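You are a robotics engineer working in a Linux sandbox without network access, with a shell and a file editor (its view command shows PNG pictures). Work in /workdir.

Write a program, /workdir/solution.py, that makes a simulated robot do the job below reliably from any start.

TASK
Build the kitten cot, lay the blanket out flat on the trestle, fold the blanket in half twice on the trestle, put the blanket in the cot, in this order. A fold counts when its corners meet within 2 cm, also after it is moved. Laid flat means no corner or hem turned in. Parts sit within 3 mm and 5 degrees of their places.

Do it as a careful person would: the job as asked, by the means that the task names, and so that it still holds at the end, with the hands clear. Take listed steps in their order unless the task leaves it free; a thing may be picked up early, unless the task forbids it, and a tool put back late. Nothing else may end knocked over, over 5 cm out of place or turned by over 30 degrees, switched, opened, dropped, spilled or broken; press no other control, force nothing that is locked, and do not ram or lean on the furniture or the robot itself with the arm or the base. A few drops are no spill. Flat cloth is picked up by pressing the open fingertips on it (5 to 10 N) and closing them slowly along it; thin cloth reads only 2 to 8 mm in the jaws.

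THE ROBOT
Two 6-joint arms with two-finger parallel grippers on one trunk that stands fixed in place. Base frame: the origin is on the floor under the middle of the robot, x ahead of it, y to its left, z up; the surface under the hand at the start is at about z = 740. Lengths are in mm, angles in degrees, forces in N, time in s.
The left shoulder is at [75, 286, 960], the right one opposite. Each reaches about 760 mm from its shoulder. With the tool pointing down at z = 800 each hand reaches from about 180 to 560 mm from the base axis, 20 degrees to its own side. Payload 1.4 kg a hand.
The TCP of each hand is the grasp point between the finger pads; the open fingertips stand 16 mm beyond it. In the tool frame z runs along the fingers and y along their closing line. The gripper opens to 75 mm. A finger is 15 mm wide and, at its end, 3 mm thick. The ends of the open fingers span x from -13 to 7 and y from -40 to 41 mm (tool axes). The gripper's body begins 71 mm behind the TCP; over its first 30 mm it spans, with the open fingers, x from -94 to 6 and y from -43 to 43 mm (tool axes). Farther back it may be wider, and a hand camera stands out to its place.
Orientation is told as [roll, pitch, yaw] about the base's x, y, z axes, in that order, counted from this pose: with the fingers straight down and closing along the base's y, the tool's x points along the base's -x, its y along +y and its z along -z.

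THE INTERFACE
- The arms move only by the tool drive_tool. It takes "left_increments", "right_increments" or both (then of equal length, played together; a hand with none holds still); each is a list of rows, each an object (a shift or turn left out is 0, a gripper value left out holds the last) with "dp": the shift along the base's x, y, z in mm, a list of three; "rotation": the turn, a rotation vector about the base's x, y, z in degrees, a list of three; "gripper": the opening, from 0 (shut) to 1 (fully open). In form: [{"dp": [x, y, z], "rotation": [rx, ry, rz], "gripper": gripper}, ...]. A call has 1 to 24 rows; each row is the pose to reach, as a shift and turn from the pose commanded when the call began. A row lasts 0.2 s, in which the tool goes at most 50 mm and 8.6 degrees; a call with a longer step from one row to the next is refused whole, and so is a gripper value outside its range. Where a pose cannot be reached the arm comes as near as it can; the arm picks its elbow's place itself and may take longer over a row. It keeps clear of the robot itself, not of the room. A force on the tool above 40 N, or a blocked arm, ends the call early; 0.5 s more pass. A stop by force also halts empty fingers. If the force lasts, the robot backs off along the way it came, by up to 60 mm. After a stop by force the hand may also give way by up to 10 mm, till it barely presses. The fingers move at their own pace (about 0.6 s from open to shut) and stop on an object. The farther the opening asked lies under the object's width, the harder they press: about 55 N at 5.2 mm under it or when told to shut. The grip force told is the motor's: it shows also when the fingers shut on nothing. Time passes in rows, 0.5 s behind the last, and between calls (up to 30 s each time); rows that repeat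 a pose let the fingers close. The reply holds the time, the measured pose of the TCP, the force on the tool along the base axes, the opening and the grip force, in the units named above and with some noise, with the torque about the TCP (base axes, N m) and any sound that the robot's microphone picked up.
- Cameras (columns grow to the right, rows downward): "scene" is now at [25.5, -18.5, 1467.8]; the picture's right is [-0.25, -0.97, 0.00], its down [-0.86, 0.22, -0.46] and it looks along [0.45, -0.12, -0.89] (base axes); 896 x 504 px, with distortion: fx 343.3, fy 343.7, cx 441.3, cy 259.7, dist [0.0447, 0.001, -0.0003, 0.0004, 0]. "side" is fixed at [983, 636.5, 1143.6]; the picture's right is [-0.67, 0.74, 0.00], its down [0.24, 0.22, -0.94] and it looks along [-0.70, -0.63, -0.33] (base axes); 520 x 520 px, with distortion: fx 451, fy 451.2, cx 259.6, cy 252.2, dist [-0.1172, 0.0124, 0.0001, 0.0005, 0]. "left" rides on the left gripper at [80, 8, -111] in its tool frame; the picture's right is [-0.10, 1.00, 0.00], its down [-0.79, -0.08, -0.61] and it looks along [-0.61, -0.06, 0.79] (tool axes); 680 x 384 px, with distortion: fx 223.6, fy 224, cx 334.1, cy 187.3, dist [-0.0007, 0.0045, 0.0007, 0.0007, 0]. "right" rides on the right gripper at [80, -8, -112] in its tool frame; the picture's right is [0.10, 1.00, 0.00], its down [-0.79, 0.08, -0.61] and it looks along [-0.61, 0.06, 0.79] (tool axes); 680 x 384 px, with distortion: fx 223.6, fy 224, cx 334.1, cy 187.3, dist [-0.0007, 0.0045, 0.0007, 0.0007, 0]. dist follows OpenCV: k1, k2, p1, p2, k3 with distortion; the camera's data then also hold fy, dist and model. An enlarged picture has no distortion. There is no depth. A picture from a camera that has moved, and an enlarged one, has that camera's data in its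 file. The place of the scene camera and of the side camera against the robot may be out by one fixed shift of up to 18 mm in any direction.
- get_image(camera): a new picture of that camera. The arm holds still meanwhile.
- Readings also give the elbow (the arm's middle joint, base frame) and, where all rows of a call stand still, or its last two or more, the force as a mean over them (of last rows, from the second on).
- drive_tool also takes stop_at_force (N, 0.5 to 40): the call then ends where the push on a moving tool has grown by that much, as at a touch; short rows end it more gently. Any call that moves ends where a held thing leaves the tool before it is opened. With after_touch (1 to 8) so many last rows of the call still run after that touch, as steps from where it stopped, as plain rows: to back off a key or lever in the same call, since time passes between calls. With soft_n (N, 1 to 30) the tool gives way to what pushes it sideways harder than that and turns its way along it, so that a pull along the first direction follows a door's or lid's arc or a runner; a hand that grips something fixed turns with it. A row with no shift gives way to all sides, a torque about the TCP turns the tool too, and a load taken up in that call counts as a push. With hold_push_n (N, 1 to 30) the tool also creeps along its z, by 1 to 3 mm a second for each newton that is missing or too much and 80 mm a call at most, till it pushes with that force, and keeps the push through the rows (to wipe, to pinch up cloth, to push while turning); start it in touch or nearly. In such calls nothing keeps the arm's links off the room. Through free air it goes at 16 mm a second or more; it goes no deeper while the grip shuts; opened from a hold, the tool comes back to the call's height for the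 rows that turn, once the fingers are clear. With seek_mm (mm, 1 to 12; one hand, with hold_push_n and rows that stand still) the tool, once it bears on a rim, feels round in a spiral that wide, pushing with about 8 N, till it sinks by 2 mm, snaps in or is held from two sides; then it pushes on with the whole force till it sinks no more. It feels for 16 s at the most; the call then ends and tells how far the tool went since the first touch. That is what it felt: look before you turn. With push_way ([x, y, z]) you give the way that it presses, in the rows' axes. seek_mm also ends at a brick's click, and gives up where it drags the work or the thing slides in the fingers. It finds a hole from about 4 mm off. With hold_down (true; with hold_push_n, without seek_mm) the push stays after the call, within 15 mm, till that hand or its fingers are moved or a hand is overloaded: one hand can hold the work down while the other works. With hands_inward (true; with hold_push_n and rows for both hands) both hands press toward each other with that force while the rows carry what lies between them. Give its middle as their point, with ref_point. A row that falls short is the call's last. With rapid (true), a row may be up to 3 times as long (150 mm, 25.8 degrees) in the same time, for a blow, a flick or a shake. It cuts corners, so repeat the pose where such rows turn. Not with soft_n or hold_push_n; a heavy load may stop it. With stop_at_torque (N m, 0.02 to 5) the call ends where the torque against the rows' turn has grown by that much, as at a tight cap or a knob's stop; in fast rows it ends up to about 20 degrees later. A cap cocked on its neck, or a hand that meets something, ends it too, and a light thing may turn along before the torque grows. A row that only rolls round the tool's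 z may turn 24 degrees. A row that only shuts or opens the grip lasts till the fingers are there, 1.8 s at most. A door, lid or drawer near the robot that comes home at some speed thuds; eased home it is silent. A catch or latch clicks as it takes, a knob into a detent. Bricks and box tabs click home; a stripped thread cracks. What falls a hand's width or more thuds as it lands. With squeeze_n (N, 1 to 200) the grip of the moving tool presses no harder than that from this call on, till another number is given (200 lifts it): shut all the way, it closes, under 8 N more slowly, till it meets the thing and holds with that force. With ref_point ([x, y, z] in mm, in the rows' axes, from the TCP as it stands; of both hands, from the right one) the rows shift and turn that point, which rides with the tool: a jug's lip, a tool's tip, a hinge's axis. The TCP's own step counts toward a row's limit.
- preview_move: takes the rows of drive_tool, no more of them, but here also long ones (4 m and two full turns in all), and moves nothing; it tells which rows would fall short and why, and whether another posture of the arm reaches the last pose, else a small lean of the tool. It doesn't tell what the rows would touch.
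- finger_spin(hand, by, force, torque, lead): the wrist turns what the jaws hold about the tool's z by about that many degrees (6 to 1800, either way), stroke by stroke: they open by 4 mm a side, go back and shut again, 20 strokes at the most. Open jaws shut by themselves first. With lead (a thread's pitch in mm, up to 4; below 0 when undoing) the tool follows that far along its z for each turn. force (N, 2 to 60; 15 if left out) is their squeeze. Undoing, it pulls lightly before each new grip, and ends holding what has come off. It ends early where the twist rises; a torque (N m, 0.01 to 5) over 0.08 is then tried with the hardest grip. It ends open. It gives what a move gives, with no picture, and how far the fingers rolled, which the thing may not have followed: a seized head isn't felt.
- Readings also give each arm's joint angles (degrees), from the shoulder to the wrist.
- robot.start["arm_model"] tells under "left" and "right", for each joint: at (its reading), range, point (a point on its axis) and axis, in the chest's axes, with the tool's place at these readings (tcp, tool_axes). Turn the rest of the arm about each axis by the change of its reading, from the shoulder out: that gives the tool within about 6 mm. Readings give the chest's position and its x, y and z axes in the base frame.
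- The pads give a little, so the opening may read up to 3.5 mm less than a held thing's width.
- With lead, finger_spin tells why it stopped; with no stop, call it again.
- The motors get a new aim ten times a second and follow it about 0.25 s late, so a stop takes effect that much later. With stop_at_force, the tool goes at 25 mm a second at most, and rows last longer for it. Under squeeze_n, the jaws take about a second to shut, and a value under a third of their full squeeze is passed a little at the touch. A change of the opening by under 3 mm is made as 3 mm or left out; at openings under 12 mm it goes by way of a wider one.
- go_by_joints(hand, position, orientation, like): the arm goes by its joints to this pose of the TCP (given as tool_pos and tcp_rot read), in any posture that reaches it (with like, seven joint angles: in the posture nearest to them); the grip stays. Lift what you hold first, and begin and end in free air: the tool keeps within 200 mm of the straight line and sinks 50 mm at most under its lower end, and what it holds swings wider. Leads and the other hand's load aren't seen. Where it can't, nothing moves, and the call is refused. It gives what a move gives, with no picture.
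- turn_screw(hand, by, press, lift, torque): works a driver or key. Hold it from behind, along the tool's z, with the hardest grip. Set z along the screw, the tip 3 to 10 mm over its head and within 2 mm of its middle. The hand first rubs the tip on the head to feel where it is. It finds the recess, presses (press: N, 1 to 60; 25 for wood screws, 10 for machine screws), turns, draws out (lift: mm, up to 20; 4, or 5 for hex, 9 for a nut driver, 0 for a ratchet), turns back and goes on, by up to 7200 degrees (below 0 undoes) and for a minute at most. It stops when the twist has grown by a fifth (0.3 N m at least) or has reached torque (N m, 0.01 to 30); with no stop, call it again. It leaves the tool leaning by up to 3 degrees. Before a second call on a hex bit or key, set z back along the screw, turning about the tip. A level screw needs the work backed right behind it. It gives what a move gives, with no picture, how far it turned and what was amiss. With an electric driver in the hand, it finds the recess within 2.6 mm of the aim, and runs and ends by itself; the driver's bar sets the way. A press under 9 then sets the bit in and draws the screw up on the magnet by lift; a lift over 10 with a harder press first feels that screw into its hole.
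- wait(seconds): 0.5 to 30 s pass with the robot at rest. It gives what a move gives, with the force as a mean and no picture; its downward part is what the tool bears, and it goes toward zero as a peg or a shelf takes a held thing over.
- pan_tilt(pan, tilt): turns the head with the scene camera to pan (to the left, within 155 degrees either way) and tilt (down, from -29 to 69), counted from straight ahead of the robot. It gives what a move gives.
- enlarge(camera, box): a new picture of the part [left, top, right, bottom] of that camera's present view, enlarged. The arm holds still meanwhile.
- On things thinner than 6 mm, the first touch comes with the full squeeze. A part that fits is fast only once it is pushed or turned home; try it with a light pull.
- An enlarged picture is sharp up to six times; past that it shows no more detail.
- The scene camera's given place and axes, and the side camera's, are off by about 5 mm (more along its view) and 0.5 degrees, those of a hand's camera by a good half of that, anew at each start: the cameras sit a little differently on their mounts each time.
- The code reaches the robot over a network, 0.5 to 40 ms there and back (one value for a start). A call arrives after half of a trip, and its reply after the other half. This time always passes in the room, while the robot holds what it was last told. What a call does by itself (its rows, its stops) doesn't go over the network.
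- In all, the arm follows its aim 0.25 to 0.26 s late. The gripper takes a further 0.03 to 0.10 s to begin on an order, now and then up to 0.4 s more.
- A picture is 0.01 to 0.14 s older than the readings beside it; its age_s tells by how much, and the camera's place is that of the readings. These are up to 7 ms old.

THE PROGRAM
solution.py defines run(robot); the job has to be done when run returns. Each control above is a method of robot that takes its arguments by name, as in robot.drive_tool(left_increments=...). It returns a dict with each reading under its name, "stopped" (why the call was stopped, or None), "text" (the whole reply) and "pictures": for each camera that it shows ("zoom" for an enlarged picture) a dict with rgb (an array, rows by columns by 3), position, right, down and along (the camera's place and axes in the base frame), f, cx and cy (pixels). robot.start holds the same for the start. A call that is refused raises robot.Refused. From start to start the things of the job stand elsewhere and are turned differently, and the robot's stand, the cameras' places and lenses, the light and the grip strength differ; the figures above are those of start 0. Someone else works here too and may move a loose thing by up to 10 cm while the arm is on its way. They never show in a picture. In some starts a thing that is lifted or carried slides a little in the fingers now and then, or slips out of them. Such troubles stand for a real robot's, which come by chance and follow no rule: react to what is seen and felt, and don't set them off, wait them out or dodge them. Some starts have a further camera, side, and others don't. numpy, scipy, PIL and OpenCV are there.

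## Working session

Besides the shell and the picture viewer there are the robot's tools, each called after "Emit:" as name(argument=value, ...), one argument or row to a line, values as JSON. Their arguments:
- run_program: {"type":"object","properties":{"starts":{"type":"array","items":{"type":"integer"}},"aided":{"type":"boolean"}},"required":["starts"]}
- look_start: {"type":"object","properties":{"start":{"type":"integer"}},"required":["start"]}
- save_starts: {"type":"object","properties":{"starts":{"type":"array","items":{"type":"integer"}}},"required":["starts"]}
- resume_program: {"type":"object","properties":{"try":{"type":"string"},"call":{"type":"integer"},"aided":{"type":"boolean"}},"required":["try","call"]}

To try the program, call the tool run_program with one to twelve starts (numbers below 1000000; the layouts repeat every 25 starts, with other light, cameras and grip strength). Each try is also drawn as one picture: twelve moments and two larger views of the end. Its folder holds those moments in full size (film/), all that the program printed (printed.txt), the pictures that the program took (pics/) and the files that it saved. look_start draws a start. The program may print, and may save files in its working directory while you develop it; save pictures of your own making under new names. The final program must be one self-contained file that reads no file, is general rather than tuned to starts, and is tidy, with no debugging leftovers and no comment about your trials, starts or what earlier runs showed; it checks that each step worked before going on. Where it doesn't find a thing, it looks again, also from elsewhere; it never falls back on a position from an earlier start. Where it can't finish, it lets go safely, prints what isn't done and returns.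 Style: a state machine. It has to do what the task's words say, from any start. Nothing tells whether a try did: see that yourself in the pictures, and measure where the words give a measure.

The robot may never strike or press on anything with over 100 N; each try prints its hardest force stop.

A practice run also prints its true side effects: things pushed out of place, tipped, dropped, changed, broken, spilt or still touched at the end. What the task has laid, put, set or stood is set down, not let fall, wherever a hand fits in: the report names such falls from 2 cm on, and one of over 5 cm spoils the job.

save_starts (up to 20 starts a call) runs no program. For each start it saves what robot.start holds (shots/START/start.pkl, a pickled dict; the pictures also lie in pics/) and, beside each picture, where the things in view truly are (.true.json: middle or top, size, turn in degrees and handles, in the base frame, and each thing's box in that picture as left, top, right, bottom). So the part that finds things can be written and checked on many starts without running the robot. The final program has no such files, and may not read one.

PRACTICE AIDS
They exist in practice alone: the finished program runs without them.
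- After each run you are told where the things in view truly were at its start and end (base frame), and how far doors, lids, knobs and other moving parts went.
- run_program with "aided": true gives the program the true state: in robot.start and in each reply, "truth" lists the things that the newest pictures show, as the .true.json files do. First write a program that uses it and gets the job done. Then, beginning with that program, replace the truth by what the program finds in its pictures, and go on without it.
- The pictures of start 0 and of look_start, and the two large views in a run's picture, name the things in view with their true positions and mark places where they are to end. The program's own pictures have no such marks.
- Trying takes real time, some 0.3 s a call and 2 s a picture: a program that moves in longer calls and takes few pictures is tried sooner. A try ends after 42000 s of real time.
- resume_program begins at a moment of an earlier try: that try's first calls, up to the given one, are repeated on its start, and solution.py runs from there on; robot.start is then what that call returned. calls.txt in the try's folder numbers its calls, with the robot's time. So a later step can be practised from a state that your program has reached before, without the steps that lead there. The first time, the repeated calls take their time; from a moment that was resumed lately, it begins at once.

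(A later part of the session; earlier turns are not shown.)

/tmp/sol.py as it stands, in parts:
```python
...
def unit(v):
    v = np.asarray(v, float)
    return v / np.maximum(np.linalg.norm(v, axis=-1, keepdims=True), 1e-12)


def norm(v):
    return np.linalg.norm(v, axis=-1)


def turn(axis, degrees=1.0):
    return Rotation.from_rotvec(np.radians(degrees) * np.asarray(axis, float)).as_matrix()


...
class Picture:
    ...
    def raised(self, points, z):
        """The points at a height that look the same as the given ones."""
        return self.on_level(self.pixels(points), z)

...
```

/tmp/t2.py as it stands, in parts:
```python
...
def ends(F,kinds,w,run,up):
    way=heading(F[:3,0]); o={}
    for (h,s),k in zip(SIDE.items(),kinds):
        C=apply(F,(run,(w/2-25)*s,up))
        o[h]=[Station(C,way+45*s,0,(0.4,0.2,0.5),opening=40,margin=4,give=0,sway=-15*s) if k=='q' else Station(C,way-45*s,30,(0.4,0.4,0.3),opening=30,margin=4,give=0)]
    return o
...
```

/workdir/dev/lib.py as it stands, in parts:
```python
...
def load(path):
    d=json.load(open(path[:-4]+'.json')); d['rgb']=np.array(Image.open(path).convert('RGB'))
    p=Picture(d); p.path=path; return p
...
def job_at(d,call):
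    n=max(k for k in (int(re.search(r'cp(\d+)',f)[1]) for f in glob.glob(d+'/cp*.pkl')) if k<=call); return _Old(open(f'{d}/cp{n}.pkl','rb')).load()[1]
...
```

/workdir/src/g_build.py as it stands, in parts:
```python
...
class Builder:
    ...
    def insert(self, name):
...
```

```bash
cd /workdir && cat src/h_cloth.py
```

```text
# ---------------------------------------------------------------- handling the blanket

LONG, SHORT = 520.0, 380.0
DIAGONAL = np.hypot(LONG, SHORT)
HEM = np.r_[block((-SHORT / 2, SHORT / 2), np.linspace(-LONG / 2, LONG / 2, 19), [0]),
            block(np.linspace(-SHORT / 2, SHORT / 2, 14), (-LONG / 2, -LONG / 3, LONG / 3, LONG / 2), [0])]
P = dict(swing=120, touch=1.0, mu=0.2, follow=1.1, scoop=61, rise=15, step=7, floor=10, press=8, tension=12)


def trailing(length, laid, friction=0.3):
    """How far beyond a cloth's free end, and how high, it is held so that a part of it lies taut."""
    pull, hanging = friction * laid + 1e-3, length - laid
    return laid + pull * np.arcsinh(hanging / pull), np.hypot(hanging, pull) - pull


class Nip:
    """Where the fingers are to meet on the cloth, and from how far before and beyond that point along a heading.

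    The finger beyond stands higher by a step, on the layers that the finger before is to scoop off the trestle.
    """

    THINNEST = 0.8
    slide, flips, follow = np.zeros(3), (0, 1), 1.1

    def __init__(self, point, closing, before, beyond=0.0, care=(1, 0.7, 4), step=0.0, level=TABLE_Z):
        self.point, self.closing, self.care, self.step = at_height(point, level), closing, care, step
        self.opening, self.back, self.up = before + beyond, (before - beyond) / 2, 2 + 0.8 * step * before / (before + beyond)

    def facing(self, way):
        """Counts the closing line from that end which is nearer to a heading, so that the cloth isn't twisted."""
        if abs(wrap(self.closing - way)) > 90:
            self.closing, self.back, self.step = self.closing + 180, -self.back, -self.step
        return self

    def nod(self, opening):
        return np.degrees(np.arcsin(self.step / max(opening, abs(self.step) + P["floor"])))

    def stations(self):
        """Above the cloth, open on it, and shut."""
        first, last = self.nod(self.opening), self.nod(0)
        return [Station(self.point + 85 * EZ, self.closing, first, (0.4, 0.2, 0.4), FREE, self.opening, 6, self.back, drop=60),
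                Station(self.point + self.up * EZ, self.closing, first, self.care, pinching(first), self.opening, 4, self.back, 0),
                Station(self.point + self.up * EZ, self.closing, last, self.care, pinching(last), 20, 2, self.back / 2, 0, flips=self.flips)]

    def shutting(self, start, end, share):
        """The hand's pose, between the open and the shut one, when the jaws have gone a share of their way."""
        first, now, last = (self.nod(opening * self.opening) for opening in (1, 1 - share, 0))
        pose, follow = (blend(start, end, (now - first) / (last - first)), (self.follow, self.follow, 0.5)) if self.step else (start, 0.5)
        return shift(tip(start) + (self.point - tip(start)) * follow * share - tip(pose)) @ pose


def chord(rim, inward, depth):
    """The middle and the length of the line across an outline's corner, so deep inside it."""
    along, across, _ = (rim @ turn(EZ, inward)).T
    across = across[along < along.min() + depth]
    return turn(EZ, inward) @ (along.min() + depth, across.min() + np.ptp(across) / 2, TABLE_Z), np.ptp(across)


class Squeeze(Nip):
    """The fingertips stand on the trestle on either side of a corner, and gather all its layers as they follow it inward."""

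    THINNEST = 4.5

    def __init__(self, rim, inward):
        depth = max(depth for depth in range(16, 37, 2) if depth == 16 or chord(rim, inward, depth)[1] < 70)
        super().__init__(chord(rim, inward, depth)[0], inward + 90, 37.5, 37.5, (2, 0.5, 12))
        self.slide = (50 - depth) * toward(inward)

    def shutting(self, start, end, share):
        return shift(share * self.slide) @ start


def corner_nip(point, inward, depth=44, **options):
    return Nip(point + depth * toward(inward), inward, depth + 14, **options)


def approaches(nips, later):
    return {hand: nip.stations() + (later[hand] if later else []) for hand, nip in nips.items()}


class Cloth:
    """Pinches, carries and lays the blanket."""

    def __init__(self, rig, scene):
        self.rig, self.scene = rig, scene
        self.flips, self.spot, self.run_up, self.pinning = {}, None, 0.0, False

    def at(self, away, left, up=0.0):
        return apply(self.spot, (away, left, up))

    def local(self, points):
        return apply(inverse(self.spot), points)

    def way(self, degrees=0.0):
        return heading(self.spot[:3, 0]) + degrees

    def choose_spot(self, **moved):
        """Picks the place for the flat blanket: clear of the edges and of the things, in sight and near."""
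        scene, eye = self.scene, self.rig.view.eye
        spots = scene.table @ np.concatenate([frame(turn(EZ, yaw), block(np.arange(-190, -60, 6), np.arange(-130, 260, 10), [0]))
                                              for yaw in range(-12, 13, 3)])
        points = apply(spots, HEM)
        edges = (scene.table_size / 2 + 5 - np.abs(apply(inverse(scene.table), points)[..., :2])).min(-1)
        over_beam = eye + (points - eye) * (eye[2] - 899) / (eye[2] - TABLE_Z)
        rooms = np.min([edges, scene.body.distance(over_beam - 30 * EZ) - 12, scene.room(points, **dict(moved, cot=None, rack=None)),
                        scene.room(points, **dict(moved, leaflet=None)) - 12], -1)
        scores = -(np.maximum(32 - rooms, 0) ** 2).sum(0) / 20 - 0.15 * norm(spots[:, :2, 3] - (250, -20))
        self.spot = spots[np.argmax(scores)]
        self.run_up = max(far for far in range(0, 61, 5)
                          if not far or scene.room(apply(self.spot, HEM[HEM[:, 0] > 150] + far * EX), **moved).min() > 3)
        trace("spot", self.spot[:3, 3], self.way(), rooms[:, np.argmax(scores)], self.run_up)

    def look(self, region=None):
        if region is None:
            region = apply(self.spot, HEM * (1.1, 1.1, 1))
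        self.scene.expect_blanket(region)
        self.scene.step_aside([hand for hand in HANDS if hand not in self.flips], region)
        outline = self.scene.find_blanket()
        trace("blanket", outline.area / LONG / SHORT, outline=outline)
        return outline

    def plan(self, stations, flips=None):
        cost, paths, flips = plan_paths(self.rig, stations, self.scene.boxes("table", "blanket"), flips,
                                        any(hand not in stations for hand in self.flips))
        if not np.isfinite(cost):
            raise Trouble("the blanket is out of reach")
        for hand in paths:
            if OTHER[hand] not in {**paths, **self.flips} and not self.pinning:
                self.scene.make_way(hand, paths[hand])
        return paths, flips

    def effort(self, nips, later=None):
        return plan_paths(self.rig, approaches(nips, later), self.scene.boxes("table", "blanket"), None,
                          any(hand not in nips for hand in self.flips))[0]

    @contextlib.contextmanager
    def pinned(self, hand, point, way):
        """Holds the cloth down at a point meanwhile, with the shut fingers of a hand that leans toward a heading."""
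        rig, offsets = self.rig, [(0, 0, 80), (0, 0, 45), (0, 0, 12), (60, 0, 100)] @ turn(EZ, way).T
        above, near, down, clear = self.plan({hand: [Station(point + offset, way, -36, (1, 1, 2), margin=2, give=0) for offset in offsets]})[0][hand]
        rig.travel({hand: above}, self.scene.boxes(), {hand: 0}, more=True)
        rig.move({hand: near})
        free = rig.sag([hand])
        rig.move({hand: down}, bias=free, pace=0.4, more=True)
        rig.stay([hand], bias={hand: free[hand] + rig.lean(hand, -7 * EZ)}, rows=2, more=True)
        self.pinning = True
        try:
            yield
        finally:
            self.pinning = False
        rig.move({hand: [shift(30 * EZ) @ rig.pose(hand), clear]}, bias=free)

    def take(self, nips, later=None):
        if not self.pinch(nips, later):
            raise Trouble("the fingers got no good hold of the blanket")

    def pinch(self, nips, later=None):
        """Presses the open fingertips on the cloth, closes them slowly and lifts; later are stations to go on to."""
        rig = self.rig
        paths, flips = self.plan(approaches(nips, later))
        downs = {hand: path[1] for hand, path in paths.items()}
        rig.travel({hand: path[0] for hand, path in paths.items()}, self.scene.boxes(),
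                   {hand: nip.opening for hand, nip in nips.items()}, more=True)
        rig.move({hand: shift(22 * EZ) @ pose for hand, pose in downs.items()})
        rig.move(downs, bias=rig.sag(nips), more=True)
        free = {hand: rig.bias[hand] for hand in nips}

        def pressing():
            return {hand: free[hand] + rig.lean(hand, -P["press"] * EZ) for hand in nips}

        rig.stay(nips, bias=pressing(), rows=2)
        trace("pressed", [(tip(rig.pose(h)) - tip(rig.goal[h]), rig.goal[h][:3, 2]) for h in nips], peek=(self, nips))
        with contextlib.suppress(Stopped):
            for shares in itertools.pairwise(np.linspace(0, 1, 5)):
                rig.move({hand: nip.shutting(*paths[hand][1:3], shares[1]) for hand, nip in nips.items()},
                         {hand: nip.opening * np.subtract(1, shares) for hand, nip in nips.items()},
                         bias=pressing(), rows=2, more=shares[1] < 1)
                trace("closing", peek=(self, nips), quiet=not PEEK)
        with contextlib.suppress(Stopped):
            if any(rig.opening[hand] for hand in nips):
                rig.stay(nips, dict.fromkeys(nips, 0))
        with contextlib.suppress(Stopped):
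            rig.move({hand: shift(45 * EZ) @ rig.goal[hand] for hand in nips}, bias=free, pace=0.5)
        trace("pinched", [(h[0], rig.gap(h), (tip(rig.pose(h)) - nips[h].point).astype(int)) for h in nips], grips=(rig, nips))
        self.flips.update({hand: flips[hand] for hand in nips if 0.8 < rig.gap(hand) < 35 and not rig.opening[hand]})
        return all(hand in self.flips and rig.gap(hand) > nip.THINNEST for hand, nip in nips.items())

    def carry(self, stations, **options):
        self.rig.move(self.plan(stations, self.flips)[0], **options)
        if not options.get("more") and any(self.rig.gap(hand) < 0.8 for hand in stations):
            raise Trouble("the blanket slipped out")

    def line(self, course, **options):
        """Stations for both hands from rows of (away, span, up)."""
        return {hand: [Station(self.at(away, SIDE[hand] * span / 2, up), self.way(), **options)
                       for away, span, up in course] for hand in HANDS}

    def span(self):
        return norm(tip(self.rig.pose("left")) - tip(self.rig.pose("right")))

    def stretch(self):
        """Lifts the blanket and parts the hands until it is taut between them; gives their distance."""
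        rig = self.rig
        self.carry(self.line([(20, 300, 220), (0, max(self.span(), 350), 425)][int(self.span() > 300):]), pace=0.6)
        while True:
            across = tip(rig.goal["left"]) - tip(rig.goal["right"])
            if norm(across) > min(self.span() + 22, DIAGONAL):
                trace("taut", norm(across), self.span())
                return self.span()
            rig.move({hand: shift(20 * SIDE[hand] * unit(across)) @ rig.goal[hand] for hand in HANDS})

    def lay(self, hem, span, hanging):
        """Swings the hanging cloth's end out to land so far away, and draws the hands back and down to the near side of its place."""
        rig, peak = self.rig, hem - 35
        near = max(14 - SHORT / 2, 80 - self.scene.body.distance(self.at(0, 0, 120)))
        course = [trailing(hanging, share * hanging, P["mu"]) for share in (0.3, 0.45, 0.6, 0.75)]
        course = [(peak - P["swing"], hanging + 50), (peak, hanging + 50)] + [(hem - back, up) for back, up in course if hem - back > near]
        course += [(max(hem - hanging - 60, near), 10)] * int(hem - near > hanging - 30)
        paths = self.plan({hand: [Station(self.at(away, side * span / 2, up), self.way(-30 * side * (up < 100)), 15 * (up < 100),
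                                          (0.3, 0.3, 0.3), opening=20, margin=12 if up > 100 else 4)
                                  for away, up in course] for hand, side in SIDE.items()}, self.flips)[0]
        rig.move({hand: path[0] for hand, path in paths.items()}, pace=0.3)
        rig.stay(paths, bias=rig.sag(paths, 0.7), rows=2)
        swing = list(zip((0.1, 0.35, 0.65, 0.9, 1, 0.95, 0.8), np.minimum(200 * (P["touch"] - 0.2 * np.arange(1, 8)) - 50, 0)))
        rig.move({hand: [shift(up * EZ) @ blend(*path[:2], share) for share, up in swing] for hand, path in paths.items()}, timed=True, more=True)
        rig.move({hand: path[2:] for hand, path in paths.items()}, pace=0.6, rapid=True)
        trace("laid", [tip(self.rig.pose(h)).astype(int) for h in HANDS], hem, [self.local(tip(p[1])).astype(int) for p in paths.values()])

    def lower(self, paths, yielding):
        """Follows both hands' paths in stages; yielding tells by what share each gives way to the taut hem between them."""
        rig, eased = self.rig, np.zeros(3)
        for part in (slice(0, 1), slice(1, 3), slice(3, None), slice(-1, None)):
            across = tip(rig.goal["left"]) - tip(rig.goal["right"])
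            eased += max(norm(across) - self.span() - 5, 0) * unit(across)
            rig.move({hand: shift(-SIDE[hand] * yielding[hand] * eased) @ path[part] for hand, path in paths.items()}, pace=0.35)
        trace("eased", eased)
        rig.settle(HANDS, 4, 1)

    def let_go(self, strokes):
        """Opens hands and smooths the cloth out with them, each by a stroke."""
        rig, stations = self.rig, {}
        flips = {hand: self.flips[hand] for hand in strokes}
        for hand, stroke in strokes.items():
            closing, point = heading(rig.goal[hand][:3, 1]) + 180 * flips[hand], tip(rig.goal[hand])
            stations[hand] = [Station(point + share * stroke + up * EZ, closing, care=(0.4, 0.15, 0.15), opening=30, margin=2)
                              for share, up in ((1, 0), (1, 45), (0.6, 110))]
        paths = self.plan(stations, flips)[0]
        with contextlib.suppress(Stopped):
            rig.move({hand: shift(unit(stroke)) @ rig.goal[hand] for hand, stroke in strokes.items()}, dict.fromkeys(strokes, 13), rows=2)
        rig.move({hand: shift(9 * unit(stroke)) @ rig.goal[hand] for hand, stroke in strokes.items()},
                 dict.fromkeys(strokes, (13, 30, 30)), rows=4, more=True)
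        self.flips = {hand: flip for hand, flip in self.flips.items() if hand not in strokes}
        rig.move(paths, pace=0.5)

    def put_down(self):
        """Lowers what the hands still hold of the blanket onto the trestle, and takes them off it."""
        rig = self.rig
        self.flips = {hand: flip for hand, flip in self.flips.items() if 0.8 < rig.gap(hand) < 20}
        with contextlib.suppress(Trouble):
            if self.flips:
                height = max(tip(rig.goal[hand])[2] for hand in self.flips) - TABLE_Z
                if height > 70:
                    stations = self.line([(20, 260, max(height, 150)), (-90, 260, 60)])
                    self.carry({hand: stations[hand] for hand in self.flips}, pace=0.5, more=True)
                rig.move({hand: shift(np.clip(17 - height, -28, 0) * EZ) @ rig.goal[hand] for hand in self.flips}, pace=0.3, more=True)
                self.let_go({hand: 15 * toward(heading(tip(rig.goal[hand]) - self.scene.heap[0][:3, 3])) for hand in self.flips})
        self.flips = {}
        for hand in HANDS:
            with contextlib.suppress(Trouble):
                rig.stay([hand], {hand: 40}, rows=3, more=True)
                rig.move({hand: shift(max(TABLE_Z + 90 - tip(rig.goal[hand])[2], 0) * EZ) @ rig.goal[hand]}, bias=unbiased([hand]))

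    def nips(self, tips):
        return {hand: corner_nip(t.point, t.inward).facing(self.way()) for hand, t in tips.items()}

    def within_reach(self, choices):
        """The first of some choices of tips, by hand, that can be pinched; None if none can."""
        return next((tips for tips in choices if self.scene.room([t.point for t in tips.values()]).min() > 0
                     and self.effort(self.nips(tips)) < 25), None)

    def grab(self, tips, stirred=False):
        """Pinches up a tip of the outline with each hand named; where the cloth was stirred it looks for that tip anew."""
        for attempt in range(3):
            if attempt or stirred:
                seen = self.look().tips()
                tips = {hand: min(seen, key=lambda t: norm(t.point - old.point) - 40 * t.score)
                        for hand, old in tips.items() if hand not in self.flips}
            if self.pinch(self.nips(tips), None if self.flips else self.line([(100, LONG, 400)])):
                return
        raise Trouble("the fingers got no hold of the blanket")


class Spreader:
    """Lays the blanket out flat."""

    def __init__(self, cloth):
        self.cloth, self.rig, self.scene = cloth, cloth.rig, cloth.scene
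        self.rng = np.random.default_rng(0)

    def trail(self, hand, length):
        """Hangs the blanket from one hand and draws it aside, so that a corner that hangs so low lies in the open."""
        cloth, side = self.cloth, SIDE[hand]
        points = [at_height((tip(self.rig.goal[hand]) + cloth.at(-50, -150 * side)) / 2, TABLE_Z + 300)]
        points += [cloth.at(away, side * (aside * length - 145), up * length) for away, aside, up in
                   ((-80, 0, 0.83), (-80, 0, 1.06), (-70, 0.01, 1), (0, 0.41, 0.6), (30, 0.69, 0.59))]
        path = cloth.plan({hand: [Station(point, cloth.way(), care=(0.1, 0.15, 0.15)) for point in points]}, cloth.flips)[0][hand]
        self.rig.move({hand: path[:3]}, pace=0.6)
        self.rig.move({hand: path[3:]}, pace=0.4)

    def take_top_layer(self, outline, way):
        """Pinches the blanket inside its outline, far out toward a heading, also in the cot; gives the hand that holds it."""
        cloth, scene, rim = self.cloth, self.scene, outline.points[:, :2].astype(np.float32)
        points = np.array([point for point in self.rng.uniform(outline.points.min(0), outline.points.max(0), (3000, 3))
                           if cv2.pointPolygonTest(rim, point[:2], True) > 28])
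        points = points[np.argsort(-points @ toward(way))]
        on_table, in_cot = (outline.picture.raised(points, TABLE_Z + floor + 20) - 15 * EZ for floor in (0, COT_FLOOR))
        points = np.r_[on_table[scene.room(on_table) > 30], in_cot[scene.room(in_cot) < -45]]
        for point in points[(np.linspace(0, 0.95, 12) ** 3 * len(points)).astype(int)]:
            hand = min(HANDS, key=lambda hand: norm(point - ARM_BASE[hand]))
            nips = {hand: Nip(point, way, 22, 22, care=(0.2, 0.7, 4), level=point[2]).facing(cloth.way())}
            if cloth.effort(nips) < 15 and cloth.pinch(nips):
                return hand
        raise Trouble("the fingers got no hold of the blanket")

    def take_by_the_tail(self, outline, inside):
        """Takes the blanket up with one hand, and its lowest corner with the other, which it names."""
        cloth = self.cloth
        tips = sorted(outline.tips(), key=lambda t: -norm(t.point - outline.points.mean(0)) - 200 * (t.score > 0.6)
                      - 3 * min(t.point[0] - 225, 0))
        first = not inside and cloth.within_reach({hand: t} for t in tips for hand in HANDS[::1 if cloth.local(t.point)[1] > 100 else -1])
        if first:
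            cloth.grab(first)
        hand = min(first) if first else self.take_top_layer(outline, cloth.way(-45))
        for length in (630, 420):
            self.trail(hand, length)
            with contextlib.suppress(Unseen):
                tips = sorted(cloth.look().tips(), key=lambda t: -t.point @ toward(cloth.way(-100 * SIDE[hand])) - 80 * t.score)
                tail = cloth.within_reach({OTHER[hand]: t} for t in tips[:3])
                if tail:
                    cloth.grab(tail)
                    return OTHER[hand]
        raise Trouble("no corner of the blanket is within reach")

    def long_edges(self, tips, score=0.15):
        """The pairs of tips, by hand, that look like the ends of a long edge, the best first."""
        pairs = [(a, b) for a, b in itertools.permutations(tips, 2) if min(a.score, b.score) >= score
                 and LONG - 70 < norm(a.point - b.point) < LONG + 25 and (a.point - b.point) @ self.cloth.spot[:3, 1] > 400]
        pairs.sort(key=lambda pair: max(LONG - 15 - norm(pair[0].point - pair[1].point), 0) / 20
                   - sum(t.score + self.cloth.local(t.point)[0] / 400 for t in pair))
        return [dict(zip(HANDS, pair)) for pair in pairs]

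    def trade(self, outline, tips, surer, doubt):
        """Gives up a hold for the free corner from which a long hem runs to the other hand; names the surer hand.

        doubt tells how much it counts against a trade that it gives up the hold that is more surely on a corner.
        """
        cloth, holds = self.cloth, {hand: tip(self.rig.pose(hand)) for hand in HANDS}
        high = holds[surer][2] > TABLE_Z + 60

        def merit(hand, corner):
            hold = holds[OTHER[hand]]
            return (4 * max(outline.hem(corner.point, hold), high) + 1.5 * min(corner.score / 0.4, 1)
                    - np.interp(norm(corner.point - hold), (380, 450, 520, 600), (1, 0, 0, 1)) * (1.2 if high else 4.5) - doubt * (hand == surer))

        choices = sorted(itertools.product(HANDS, tips), key=lambda choice: -merit(*choice))
        choice = cloth.within_reach({hand: corner} for hand, corner in choices[:4])
        if not choice:
            raise Trouble("no corner of the blanket is within reach")
        (hand, corner), = choice.items()
        trace("trade", hand, corner.point, corner.score, merit(hand, corner))
        cloth.let_go({hand: 15 * toward(cloth.way(135 * SIDE[hand]))})
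        cloth.grab(choice, high)
        return hand if corner.score > 0.25 else OTHER[hand]

    def lay_out(self, surer):
        """Lays the blanket down from both hands until they hold a long edge and it lies taut before them."""
        cloth = self.cloth
        for _ in range(7):
            span = cloth.stretch()
            hanging = np.interp(span, (400, 440, 520, 620), (500, 352, 391, 320))
            beyond = cloth.run_up + 5 if 440 < span < 520 else min(450 - cloth.spot[0, 3], cloth.run_up, 50)
            cloth.lay(SHORT / 2 + beyond, min(span + P["tension"], LONG + 20), hanging)
            outline, near = cloth.look(), cloth.local(tip(self.rig.goal["left"]))[0]
            if span > 440 and outline.area > 0.6 * LONG * SHORT:
                return cloth.let_go({hand: 15 * toward(cloth.way(135 * SIDE[hand])) for hand in HANDS})
            surer = self.trade(outline, [t for t in outline.tips() if cloth.local(t.point)[0] > near + 150], surer, 0.1 if span > 590 else 1.5)
        raise Trouble("no long edge of the blanket was found")

    def spread(self, outline, afresh):
        """One round of laying the blanket out; afresh, it trusts no tip of the outline to be a single corner."""
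        edge = not afresh and self.cloth.within_reach(self.long_edges(outline.tips(), 0.15 * (outline.area < 0.72 * LONG * SHORT))[:5])
        if edge:
            self.cloth.grab(edge)
        self.lay_out("left" if edge else self.take_by_the_tail(outline, afresh))
```

```bash
cd /workdir && sed -n 82,112p dev/lib.py | cut -c1-420; cat dev/t2.py | cut -c1-250 | head -30; cat dev/make.py; cat dev/st2.py; cat dev/st3.py
```

```text
        for h in HANDS:
            near=C[np.abs((C-f.ends[h])@A[:,1])<90]; near=near[np.argsort(near[:,2])]
            a+=(h[0],'tip',i((tips[h]-f.ends[h])@A),'off',i((tips[h]-tip(c.rig.goal[h]))@A),'z',c.rig.goal[h][:3,2]@A,'C',i((near-f.ends[h])@A))
        img=cv2.resize(u8(p),(p.size[0]*400//p.size[1],400),interpolation=cv2.INTER_AREA)
    if job:
        j,st=job; c=j.cloth; tag={'FOLD_ONCE':'FLAT','FOLD_TWICE':'1','DRAW_COT_NEAR':'2','CHECK_BED':'COT','WITHDRAW':'COT'}.get(st.name)
        if tag and not j.setbacks[st]:
            try: fold_state(c,c.look(apply(j.scene.cot,COT_RIM)) if tag=='COT' else j.outline,tag)
            except Exception as e: why(e)
        tag=''; checkpoint(j.rig,j,st)
        if st.name in VARY: vary(VARY[st.name])
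        if st.name in HALT or s.t>CAP[0]+200 and st.name!='CHECK_BED' or s.t>CAP[0] and st.name in('SPREAD','PASS_BOARD','FETCH_BOARD'): raise SystemError('halt')
    if peek and PEEK:
        c,nips=peek; rig=c.rig
        while rig.queue: rig._send({})
        h=PEEK[0]; n=nips[h]; PEEK[1].append(np.concatenate([cv2.resize(u8(rig.close_up(n.point+block((-45,55),(-65,65),[15]),0)),(360,280),interpolation=cv2.INTER_AREA),cv2.resize(np.asarray(s.enlarge(camera=h,box=[250,130,430,270])['pictures']['zoom']['rgb']).astype(np.uint8),(360,280))])); C=np.array(s.T['blanket']['own_corners'],float)[c.ids][[1,0,3,2]]; A=turn(EZ,n.closing)
        a=(a[0],rig.gap(h),'tips',((apply(rig.pose(h),TIP+np.outer((-.5,.5),EY)*rig.gap(h))-n.point)@A).round().astype(int).tolist(),'C',((C-n.point)@A).astype(int).tolist())
    if flap:
        f,h,o,hold=flap; A=turn(EZ,f.way); L=(o.points-hold)@A; sd=f.sides[h]; bare=sample(colour_masks(o.picture)['green'].astype(np.float32),o.picture.pixels(o.points+6*o.outward))>.5; ok=bare&(o.outward@A[:,1]*sd>.8)
        a+=('tip',((hold-f.starts[h])@A).round().astype(int).tolist(),'hem',[int(np.median(L[m,1])*sd) if m.any() else None for r in (50,90,130) for m in [ok&(abs(L[:,0]-r)<15)]])
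    if tuck:
        c=tuck; at=(tip(c.rig.pose('left'))+tip(c.rig.pose('right')))/2; at=at_height(at,(at[2]+760)/2); img=cv2.resize(u8(c.rig.close_up(at+block((-190,190),(-190,190),[0]),0)),(460,400),interpolation=cv2.INTER_AREA)
        if 'side' in s.start['pictures'] and VERBOSE[0]: img=np.concatenate([img,side_view(at,230,200,(460,400))])
        C=np.array(s.T['blanket']['own_corners'],float)[c.ids][[1,0,3,2]]; a+=((C-at_height(C[0],740)).astype(int).tolist(),'max',int(max(norm((p-q)[:2]) for p in C for q in C)),'span',c.span(),norm(tip(c.rig.goal['left'])-tip(c.rig.goal['right'])),[c.rig.gap(h) for h in HANDS])
    if marked:
        p,pts=marked; im=u8(p); [cv2.circle(im,tuple(u.astype(int)),1,(255,255,0),-1) for u in p.pixels(pts)]; im=cv2.resize(im,(im.shape[1]*400//im.shape[0],400),interpolation=cv2.INTER_AREA); img=im if img is None else np.concatenate([img,im],1)
    if grips:
        rig,nips=grips; ims=[cv2.resize(np.asarray(s.enlarge(camera=h,box=[250,130,430,270])['pictures']['zoom']['rgb']).astype(np.uint8),(360,280)) for h in nips]; img=np.concatenate(ims,1)
        if 'blanket' in s.T:
            C=np.array(s.T['blanket']['own_corners'])
            for h,n in nips.items():
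R=dict(mode='edge',depth=44,step=8,inset=28,nod=35,nod_end=25,drag=20,low=14,push=4,flap=30,open=45,back=12,wide=0,fr=0.3,splay=0,goal=(500,70),press=8)
def offs(c,tag,way,pts=None,size=400):
    if SPY[0] is None: print(tag); return
    at=(tip(c.rig.pose('left'))+tip(c.rig.pose('right')))/2; at=at_height(at,(at[2]+760)/2)
    p=c.rig.close_up(at+block((-130,260),(-190,190),[0]) if pts is None else pts,4); C=np.array(SPY[0].T['blanket']['own_corners'],float)[c.ids][[1,0,3,2]]
    img=cv2.resize(u8(p),(p.size[0]*size//p.size[1],size),interpolation=cv2.INTER_AREA)
    if 'side' in SPY[0].start['pictures'] and R.get('side',1): img=np.concatenate([img,side_view(at if pts is None else C.mean(0),230,200,(460,400))],1)
    trace('OFF'+tag,*((C[1:]-C[0])@turn(EZ,way)).round().astype(int).tolist(),'z',int(C[0,2]-740),'max',int(max(norm((p-q)[:2]) for p in C for q in C)),[c.rig.gap(h) for h in HANDS],img=img)
def turn_round(f,outline,corners):
    cloth,rig=f.cloth,f.rig
    way=heading(corners[1:3].mean(0)-corners[[0,3]].mean(0)); start=frame(turn(EZ,way),corners.mean(0)); end=frame(turn(EZ,cloth.way(90)),at_height(R['goal'],TABLE_Z))
    spots={'left':(55,80),'right':(-45,-75)}
    st={h:[Station(apply(pl,(*spots[h],up)),heading(pl[:3,0])-45,care=(0.6,0.4,0.6),opening=30,margin=2,give=0) for s,up in ((0,80),(0,12),(.25,12),(.5,12),(.75,12),(1,12),(1,80)) for pl in [blend(start,end,s)]] for h in HANDS}
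    paths=cloth.plan(st)[0]
    rig.travel({h:p[0] for h,p in paths.items()},f.scene.boxes(),dict.fromkeys(HANDS,30)); free=rig.sag(HANDS)
    rig.move({h:p[1] for h,p in paths.items()},bias={h:free[h]+rig.lean(h,-R['push']*EZ) for h in HANDS},pace=.5,more=True)
    rig.move({h:p[2:-1] for h,p in paths.items()},pace=.35); trace('turned',[(tip(rig.pose(h))-tip(rig.goal[h]),rig.goal[h][:3,2]) for h in HANDS])
    rig.move({h:[shift(30*EZ)@rig.pose(h),p[-1]] for h,p in paths.items()},bias=free,pace=.5)
class Carry:
    def __init__(s,outline,corners):
        way=heading(corners[1:3].mean(0)-corners[[0,3]].mean(0)); rim=outline.picture.raised(outline.points,TABLE_Z+12)
        low,high=np.percentile(rim@turn(EZ,way),(5,95),0); s.start,s.length,s.width=frame(turn(EZ,way))@shift(low[0],(low[1]+high[1])/2,TABLE_Z),*(high-low)[:2]
        s.nips={}
        for h,side in SIDE.items():
            if R['mode']=='edge': n=Nip(apply(s.start,(R['depth'],side*(s.width/2-R['inset']),0)),way,R['depth']+14,step=R['step'])
            if R['mode']=='corner': n=corner_nip(apply(s.start,(0,side*s.width/2,0)),way-45*side,R['depth']+12,R['step'])
            if R['mode']=='squeeze': n=Squeeze(rim,way-45*side,70)
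            s.nips[h]=n.facing(way)
        s.holds={h:apply(inverse(s.start),n.point+getattr(n,'slide',0)) for h,n in s.nips.items()}; s.twist={h:wrap(n.closing-way) for h,n in s.nips.items()}
        s.hanging=s.length-R['flap']
"""concatenates src into one file, without trace lines and with the dev dicts inlined"""
import glob,re,sys,ast
s=''.join(open(f).read() for f in sorted(glob.glob('/workdir/src/*.py')))
D={}
for n in 'PQ':
    m=re.search(rf'^{n} = (dict\(.*\))\n',s,re.M)
    if m: D[n]=eval(m[1]); s=s.replace(m[0],'')
s=re.sub(r'\b([PQ])\["(\w+)"\]',lambda m:repr(D[m[1]][m[2]]),s)
s=re.sub(r'^ +trace\(.*\n','',s,flags=re.M)
s=re.sub(r'\n{4,}','\n\n\n',s)
ast.parse(s); assert 'trace' not in s
open(sys.argv[1] if sys.argv[1:] else '/workdir/solution.py','w').write(s); print(s.count('\n'),'lines')
# fold 2: fold-1 offset, corners in the jaws before release and after it; frame: u along the fold, v away
import sys; sys.path.insert(0,'/workdir/dev')
from lib import *
i=lambda v:str(np.round(v).astype(int).tolist()).replace(' ','')
for r in sys.argv[1:]:
  for d in sorted(glob.glob(f'runs/{r}_start*')):
    fs=sorted(glob.glob(d+'/[sz][0-9]*.pkl'),key=lambda f:int(re.search(r'/[sz](\d+)',f)[1])); z1=st=None
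    for f in fs:
        o=pickle.load(open(f,'rb'))
        if '/s' in f[len(d):]: st=o if o[2].layers==2 else None
        elif o[0]=='1': z1=o
        elif o[0]=='2' and st:
            p,C,fo,tips,_=st; st=None; A=turn(EZ,fo.way); h=[h for h in HANDS if fo.sides[h]>0][0]; C1,C2=z1[3],o[3]
            c=job_at(d,int(re.search(r'/z(\d+)',f)[1])).cloth; C=C[c.ids]; base=at_height(C[1],740); b2=at_height(C2[1],740)
            print(d[5:].replace('_start','/'),h[0],'A',i(((C1[3]-C1[2])@A)[:2]),'tip',i((tips[h]-base)@A),'held c3',i((C[3]-base)@A),'c2',i((C[2]-base)@A),'| c3',i((C2[3]-b2)@A),'c2',i((C2[2]-b2)@A),'loss',i(((C2[3]-C2[2])@A)[:2]+((C1[3]-C1[2])@A)[:2]*(1,-1)-(17,0)))
# aim errors of a fold: silhouette corner (truth) minus estimate, before the fold and at the aim; motion after the aim
import sys; sys.path.insert(0,'/workdir/dev')
from lib import *
i=lambda v:str(np.round(v[:2]).astype(int).tolist()).replace(' ','')
L=int(sys.argv[2]); rows=[]
for d in sorted(glob.glob(f'runs/{sys.argv[1]}_start*')):
    num=lambda f:int(re.search(r'/[szo](\d+)\.',f)[1]); Qs=eval(re.search(r'\nQ = (.*)',open(d+'/src.txt').read())[1])
    for f in sorted(glob.glob(d+'/s[0-9]*.pkl'),key=num):
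        p,C,fo,tips,_=pickle.load(open(f,'rb'))
        if fo.layers!=L: continue
        zs=sorted(glob.glob(d+'/z*.pkl'),key=num); z0=pickle.load(open([z for z in zs if num(z)<num(f) or L==1][-1],'rb')); nz=[z for z in zs if num(z)>num(f)]
        c=job_at(d,num(f)-1).cloth; C=C[c.ids]; A=turn(EZ,fo.way)
        Ca=np.array(pickle.load(open(max((o for o in glob.glob(d+'/o[0-9]*.pkl') if num(o)<num(f)),key=num),'rb'))[2]['own_corners'],float)[c.ids]-c.off
        out=[d.split('start')[1]]; row=[]
        for h in HANDS:
            sd=fo.sides[h]
            if L==2 and sd<0: continue
            ks=[0,1] if L==2 else [2] if sd>0 else [1]; k=ks[-1]; e=fo.ends[h]-A@Qs['lead' if L==1 else 'lead2'][sd]
            v=[(((z0[3]-c.off)[ks]-z0[2][k])@A).max(0),((Ca[ks]-e)@A).max(0),(C[k]-Ca[k])@A]
            if nz: z=pickle.load(open(nz[0],'rb')); v.append((z[3][k]-c.off-C[k])@A)
            out+=[h[0]]+[n+' '+i(x) for n,x in zip(('first','aim','descent','release'),v)]; row+=[x[:2] for x in v[:3]]
        print(*out); rows.append(np.ravel(row))
print(np.mean(rows,0),np.std(rows,0))
```

```bash
cd /workdir && cat > dev/st4.py <<'E'
# estimators of the lower pair of corners before fold 2
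import sys; sys.path.insert(0,'/workdir/dev')
from lib import *
i=lambda v:str(np.round(v[:2]).astype(int).tolist()).replace(' ','')
rows=[]
for r in sys.argv[1:]:
  for d in sorted(glob.glob(f'runs/{r}_start*')):
    num=lambda f:int(re.search(r'/[szo](\d+)\.',f)[1]); Qs=eval(re.search(r'\nQ = (.*)',open(d+'/src.txt').read())[1])
    for f in sorted(glob.glob(d+'/z[0-9]*.pkl'),key=num):
        tag,ps,R,C=pickle.load(open(f,'rb'))
        if tag!='1': continue
        s=[x for x in glob.glob(d+'/s[0-9]*.pkl') if num(x)<num(f)]
        if not s: continue
        fo=pickle.load(open(max(s,key=num),'rb'))[2]
        if fo.layers!=1: continue
        j=job_at(d,num(f)+1); c=j.cloth; C=C-c.off; o=j.outline
        u=unit(R[1]+R[0]-R[2]-R[3]); A=np.array([u,np.cross(EZ,u),EZ]).T
        known=fo.ends['right']-turn(EZ,fo.way)@Qs['lead'][-1]
        L=(o.picture.raised(o.points,TABLE_Z+6)-R[1])@A; out=[]
        for rad in (30,45): near=L[norm(L[:,:2])<rad+norm(L[:,:2]).min()]; out.append(R[1]+A@near.max(0))
        mid_=(C[0]+C[1])/2
        v=[(mid_-R[1])@A,(mid_-known)@A,(C[1]-known)@A,(mid_-out[0])@A,(mid_-out[1])@A,(mid_-(known+out[0])/2)@A,(C[0]-C[1])@A]
        print(d[5:],*map(i,v)); rows.append([x[:2] for x in v])
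print('rect known c1-known ext30 ext45 avg B');print(np.mean(rows,0).round(1).tolist());print(np.std(rows,0).round(1).tolist())
E
python3 dev/st4.py 098 121
```

```text
098_start0 [-15,-5] [7,-5] [0,0] [-12,-7] [-12,-7] [-2,-6] [13,-10]
098_start1 [-16,-16] [8,-1] [2,4] [-16,-14] [-16,-14] [-4,-7] [13,-10]
098_start10 [-11,-2] [0,5] [0,4] [-10,-4] [-10,-4] [-5,1] [1,3]
098_start11 [-17,-9] [1,3] [-4,8] [-15,-10] [-15,-10] [-7,-4] [11,-11]
098_start12 [-11,-7] [8,6] [3,3] [-9,-8] [-9,-8] [-1,-1] [9,6]
098_start12 [-14,-8] [3,-5] [-2,0] [-11,-7] [-11,-8] [-4,-6] [10,-10]
098_start13 [-14,-1] [3,0] [-1,3] [-11,-2] [-11,-2] [-4,-1] [9,-6]
098_start14 [-18,-10] [2,-9] [-4,2] [-14,-11] [-14,-12] [-6,-10] [12,-21]
098_start15 [-12,-6] [6,-2] [-1,4] [-11,-7] [-11,-7] [-2,-5] [15,-12]
098_start15 [-3,-5] [4,-2] [0,2] [-13,-5] [-13,-6] [-5,-3] [8,-8]
098_start2 [-16,-9] [7,0] [1,9] [-14,-9] [-14,-9] [-4,-4] [13,-18]
098_start5 [-5,-1] [5,0] [-3,3] [-6,-1] [-6,-1] [0,0] [16,-6]
098_start7 [-15,-11] [-1,4] [-4,4] [-11,-9] [-11,-9] [-6,-3] [7,-1]
098_start7 [-17,-4] [2,-2] [-2,2] [-13,-3] [-13,-3] [-6,-2] [8,-7]
098_start9 [-15,-5] [6,-2] [2,4] [-12,-6] [-12,-6] [-3,-4] [6,-12]
121_start104 [1,-19] [-1,2] [-3,1] [-5,-16] [-5,-17] [-3,-7] [3,2]
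121_start116 [-3,-1] [5,0] [2,-1] [-4,-4] [-4,-4] [1,-2] [7,1]
121_start116 [-7,-5] [0,-1] [-1,-2] [-5,-5] [-5,-5] [-3,-3] [2,2]
121_start117 [-12,-2] [2,7] [-2,10] [-10,-2] [-10,-2] [-4,2] [8,-7]
121_start118 [-9,-11] [-1,4] [-3,0] [-6,-6] [-6,-7] [-3,-1] [3,7]
121_start118 [-13,-9] [3,4] [1,4] [-10,-8] [-10,-8] [-4,-2] [5,0]
121_start119 [-10,-16] [-6,1] [-5,2] [-7,-11] [-7,-11] [-6,-5] [-2,-2]
121_start119 [-7,-20] [0,10] [0,1] [-5,-18] [-5,-18] [-2,-4] [0,17]
121_start120 [-6,-1] [-5,-2] [-3,-2] [-6,-7] [-7,-7] [-6,-5] [-4,1]
121_start121 [-11,-13] [-2,2] [0,-3] [-9,-9] [-9,-9] [-5,-4] [-3,10]
121_start121 [-11,-15] [-2,1] [-2,1] [-9,-12] [-10,-12] [-6,-6] [0,0]
rect known c1-known ext30 ext45 avg B
[[-11.0, -8.1], [2.1, 0.7], [-1.2, 2.5], [-9.8, -7.7], [-9.9, -7.9], [-3.8, -3.5], [6.6, -3.6]]
[[4.9, 5.6], [3.7, 3.9], [2.1, 3.1], [3.3, 4.2], [3.3, 4.2], [1.8, 2.6], [5.5, 8.5]]
```

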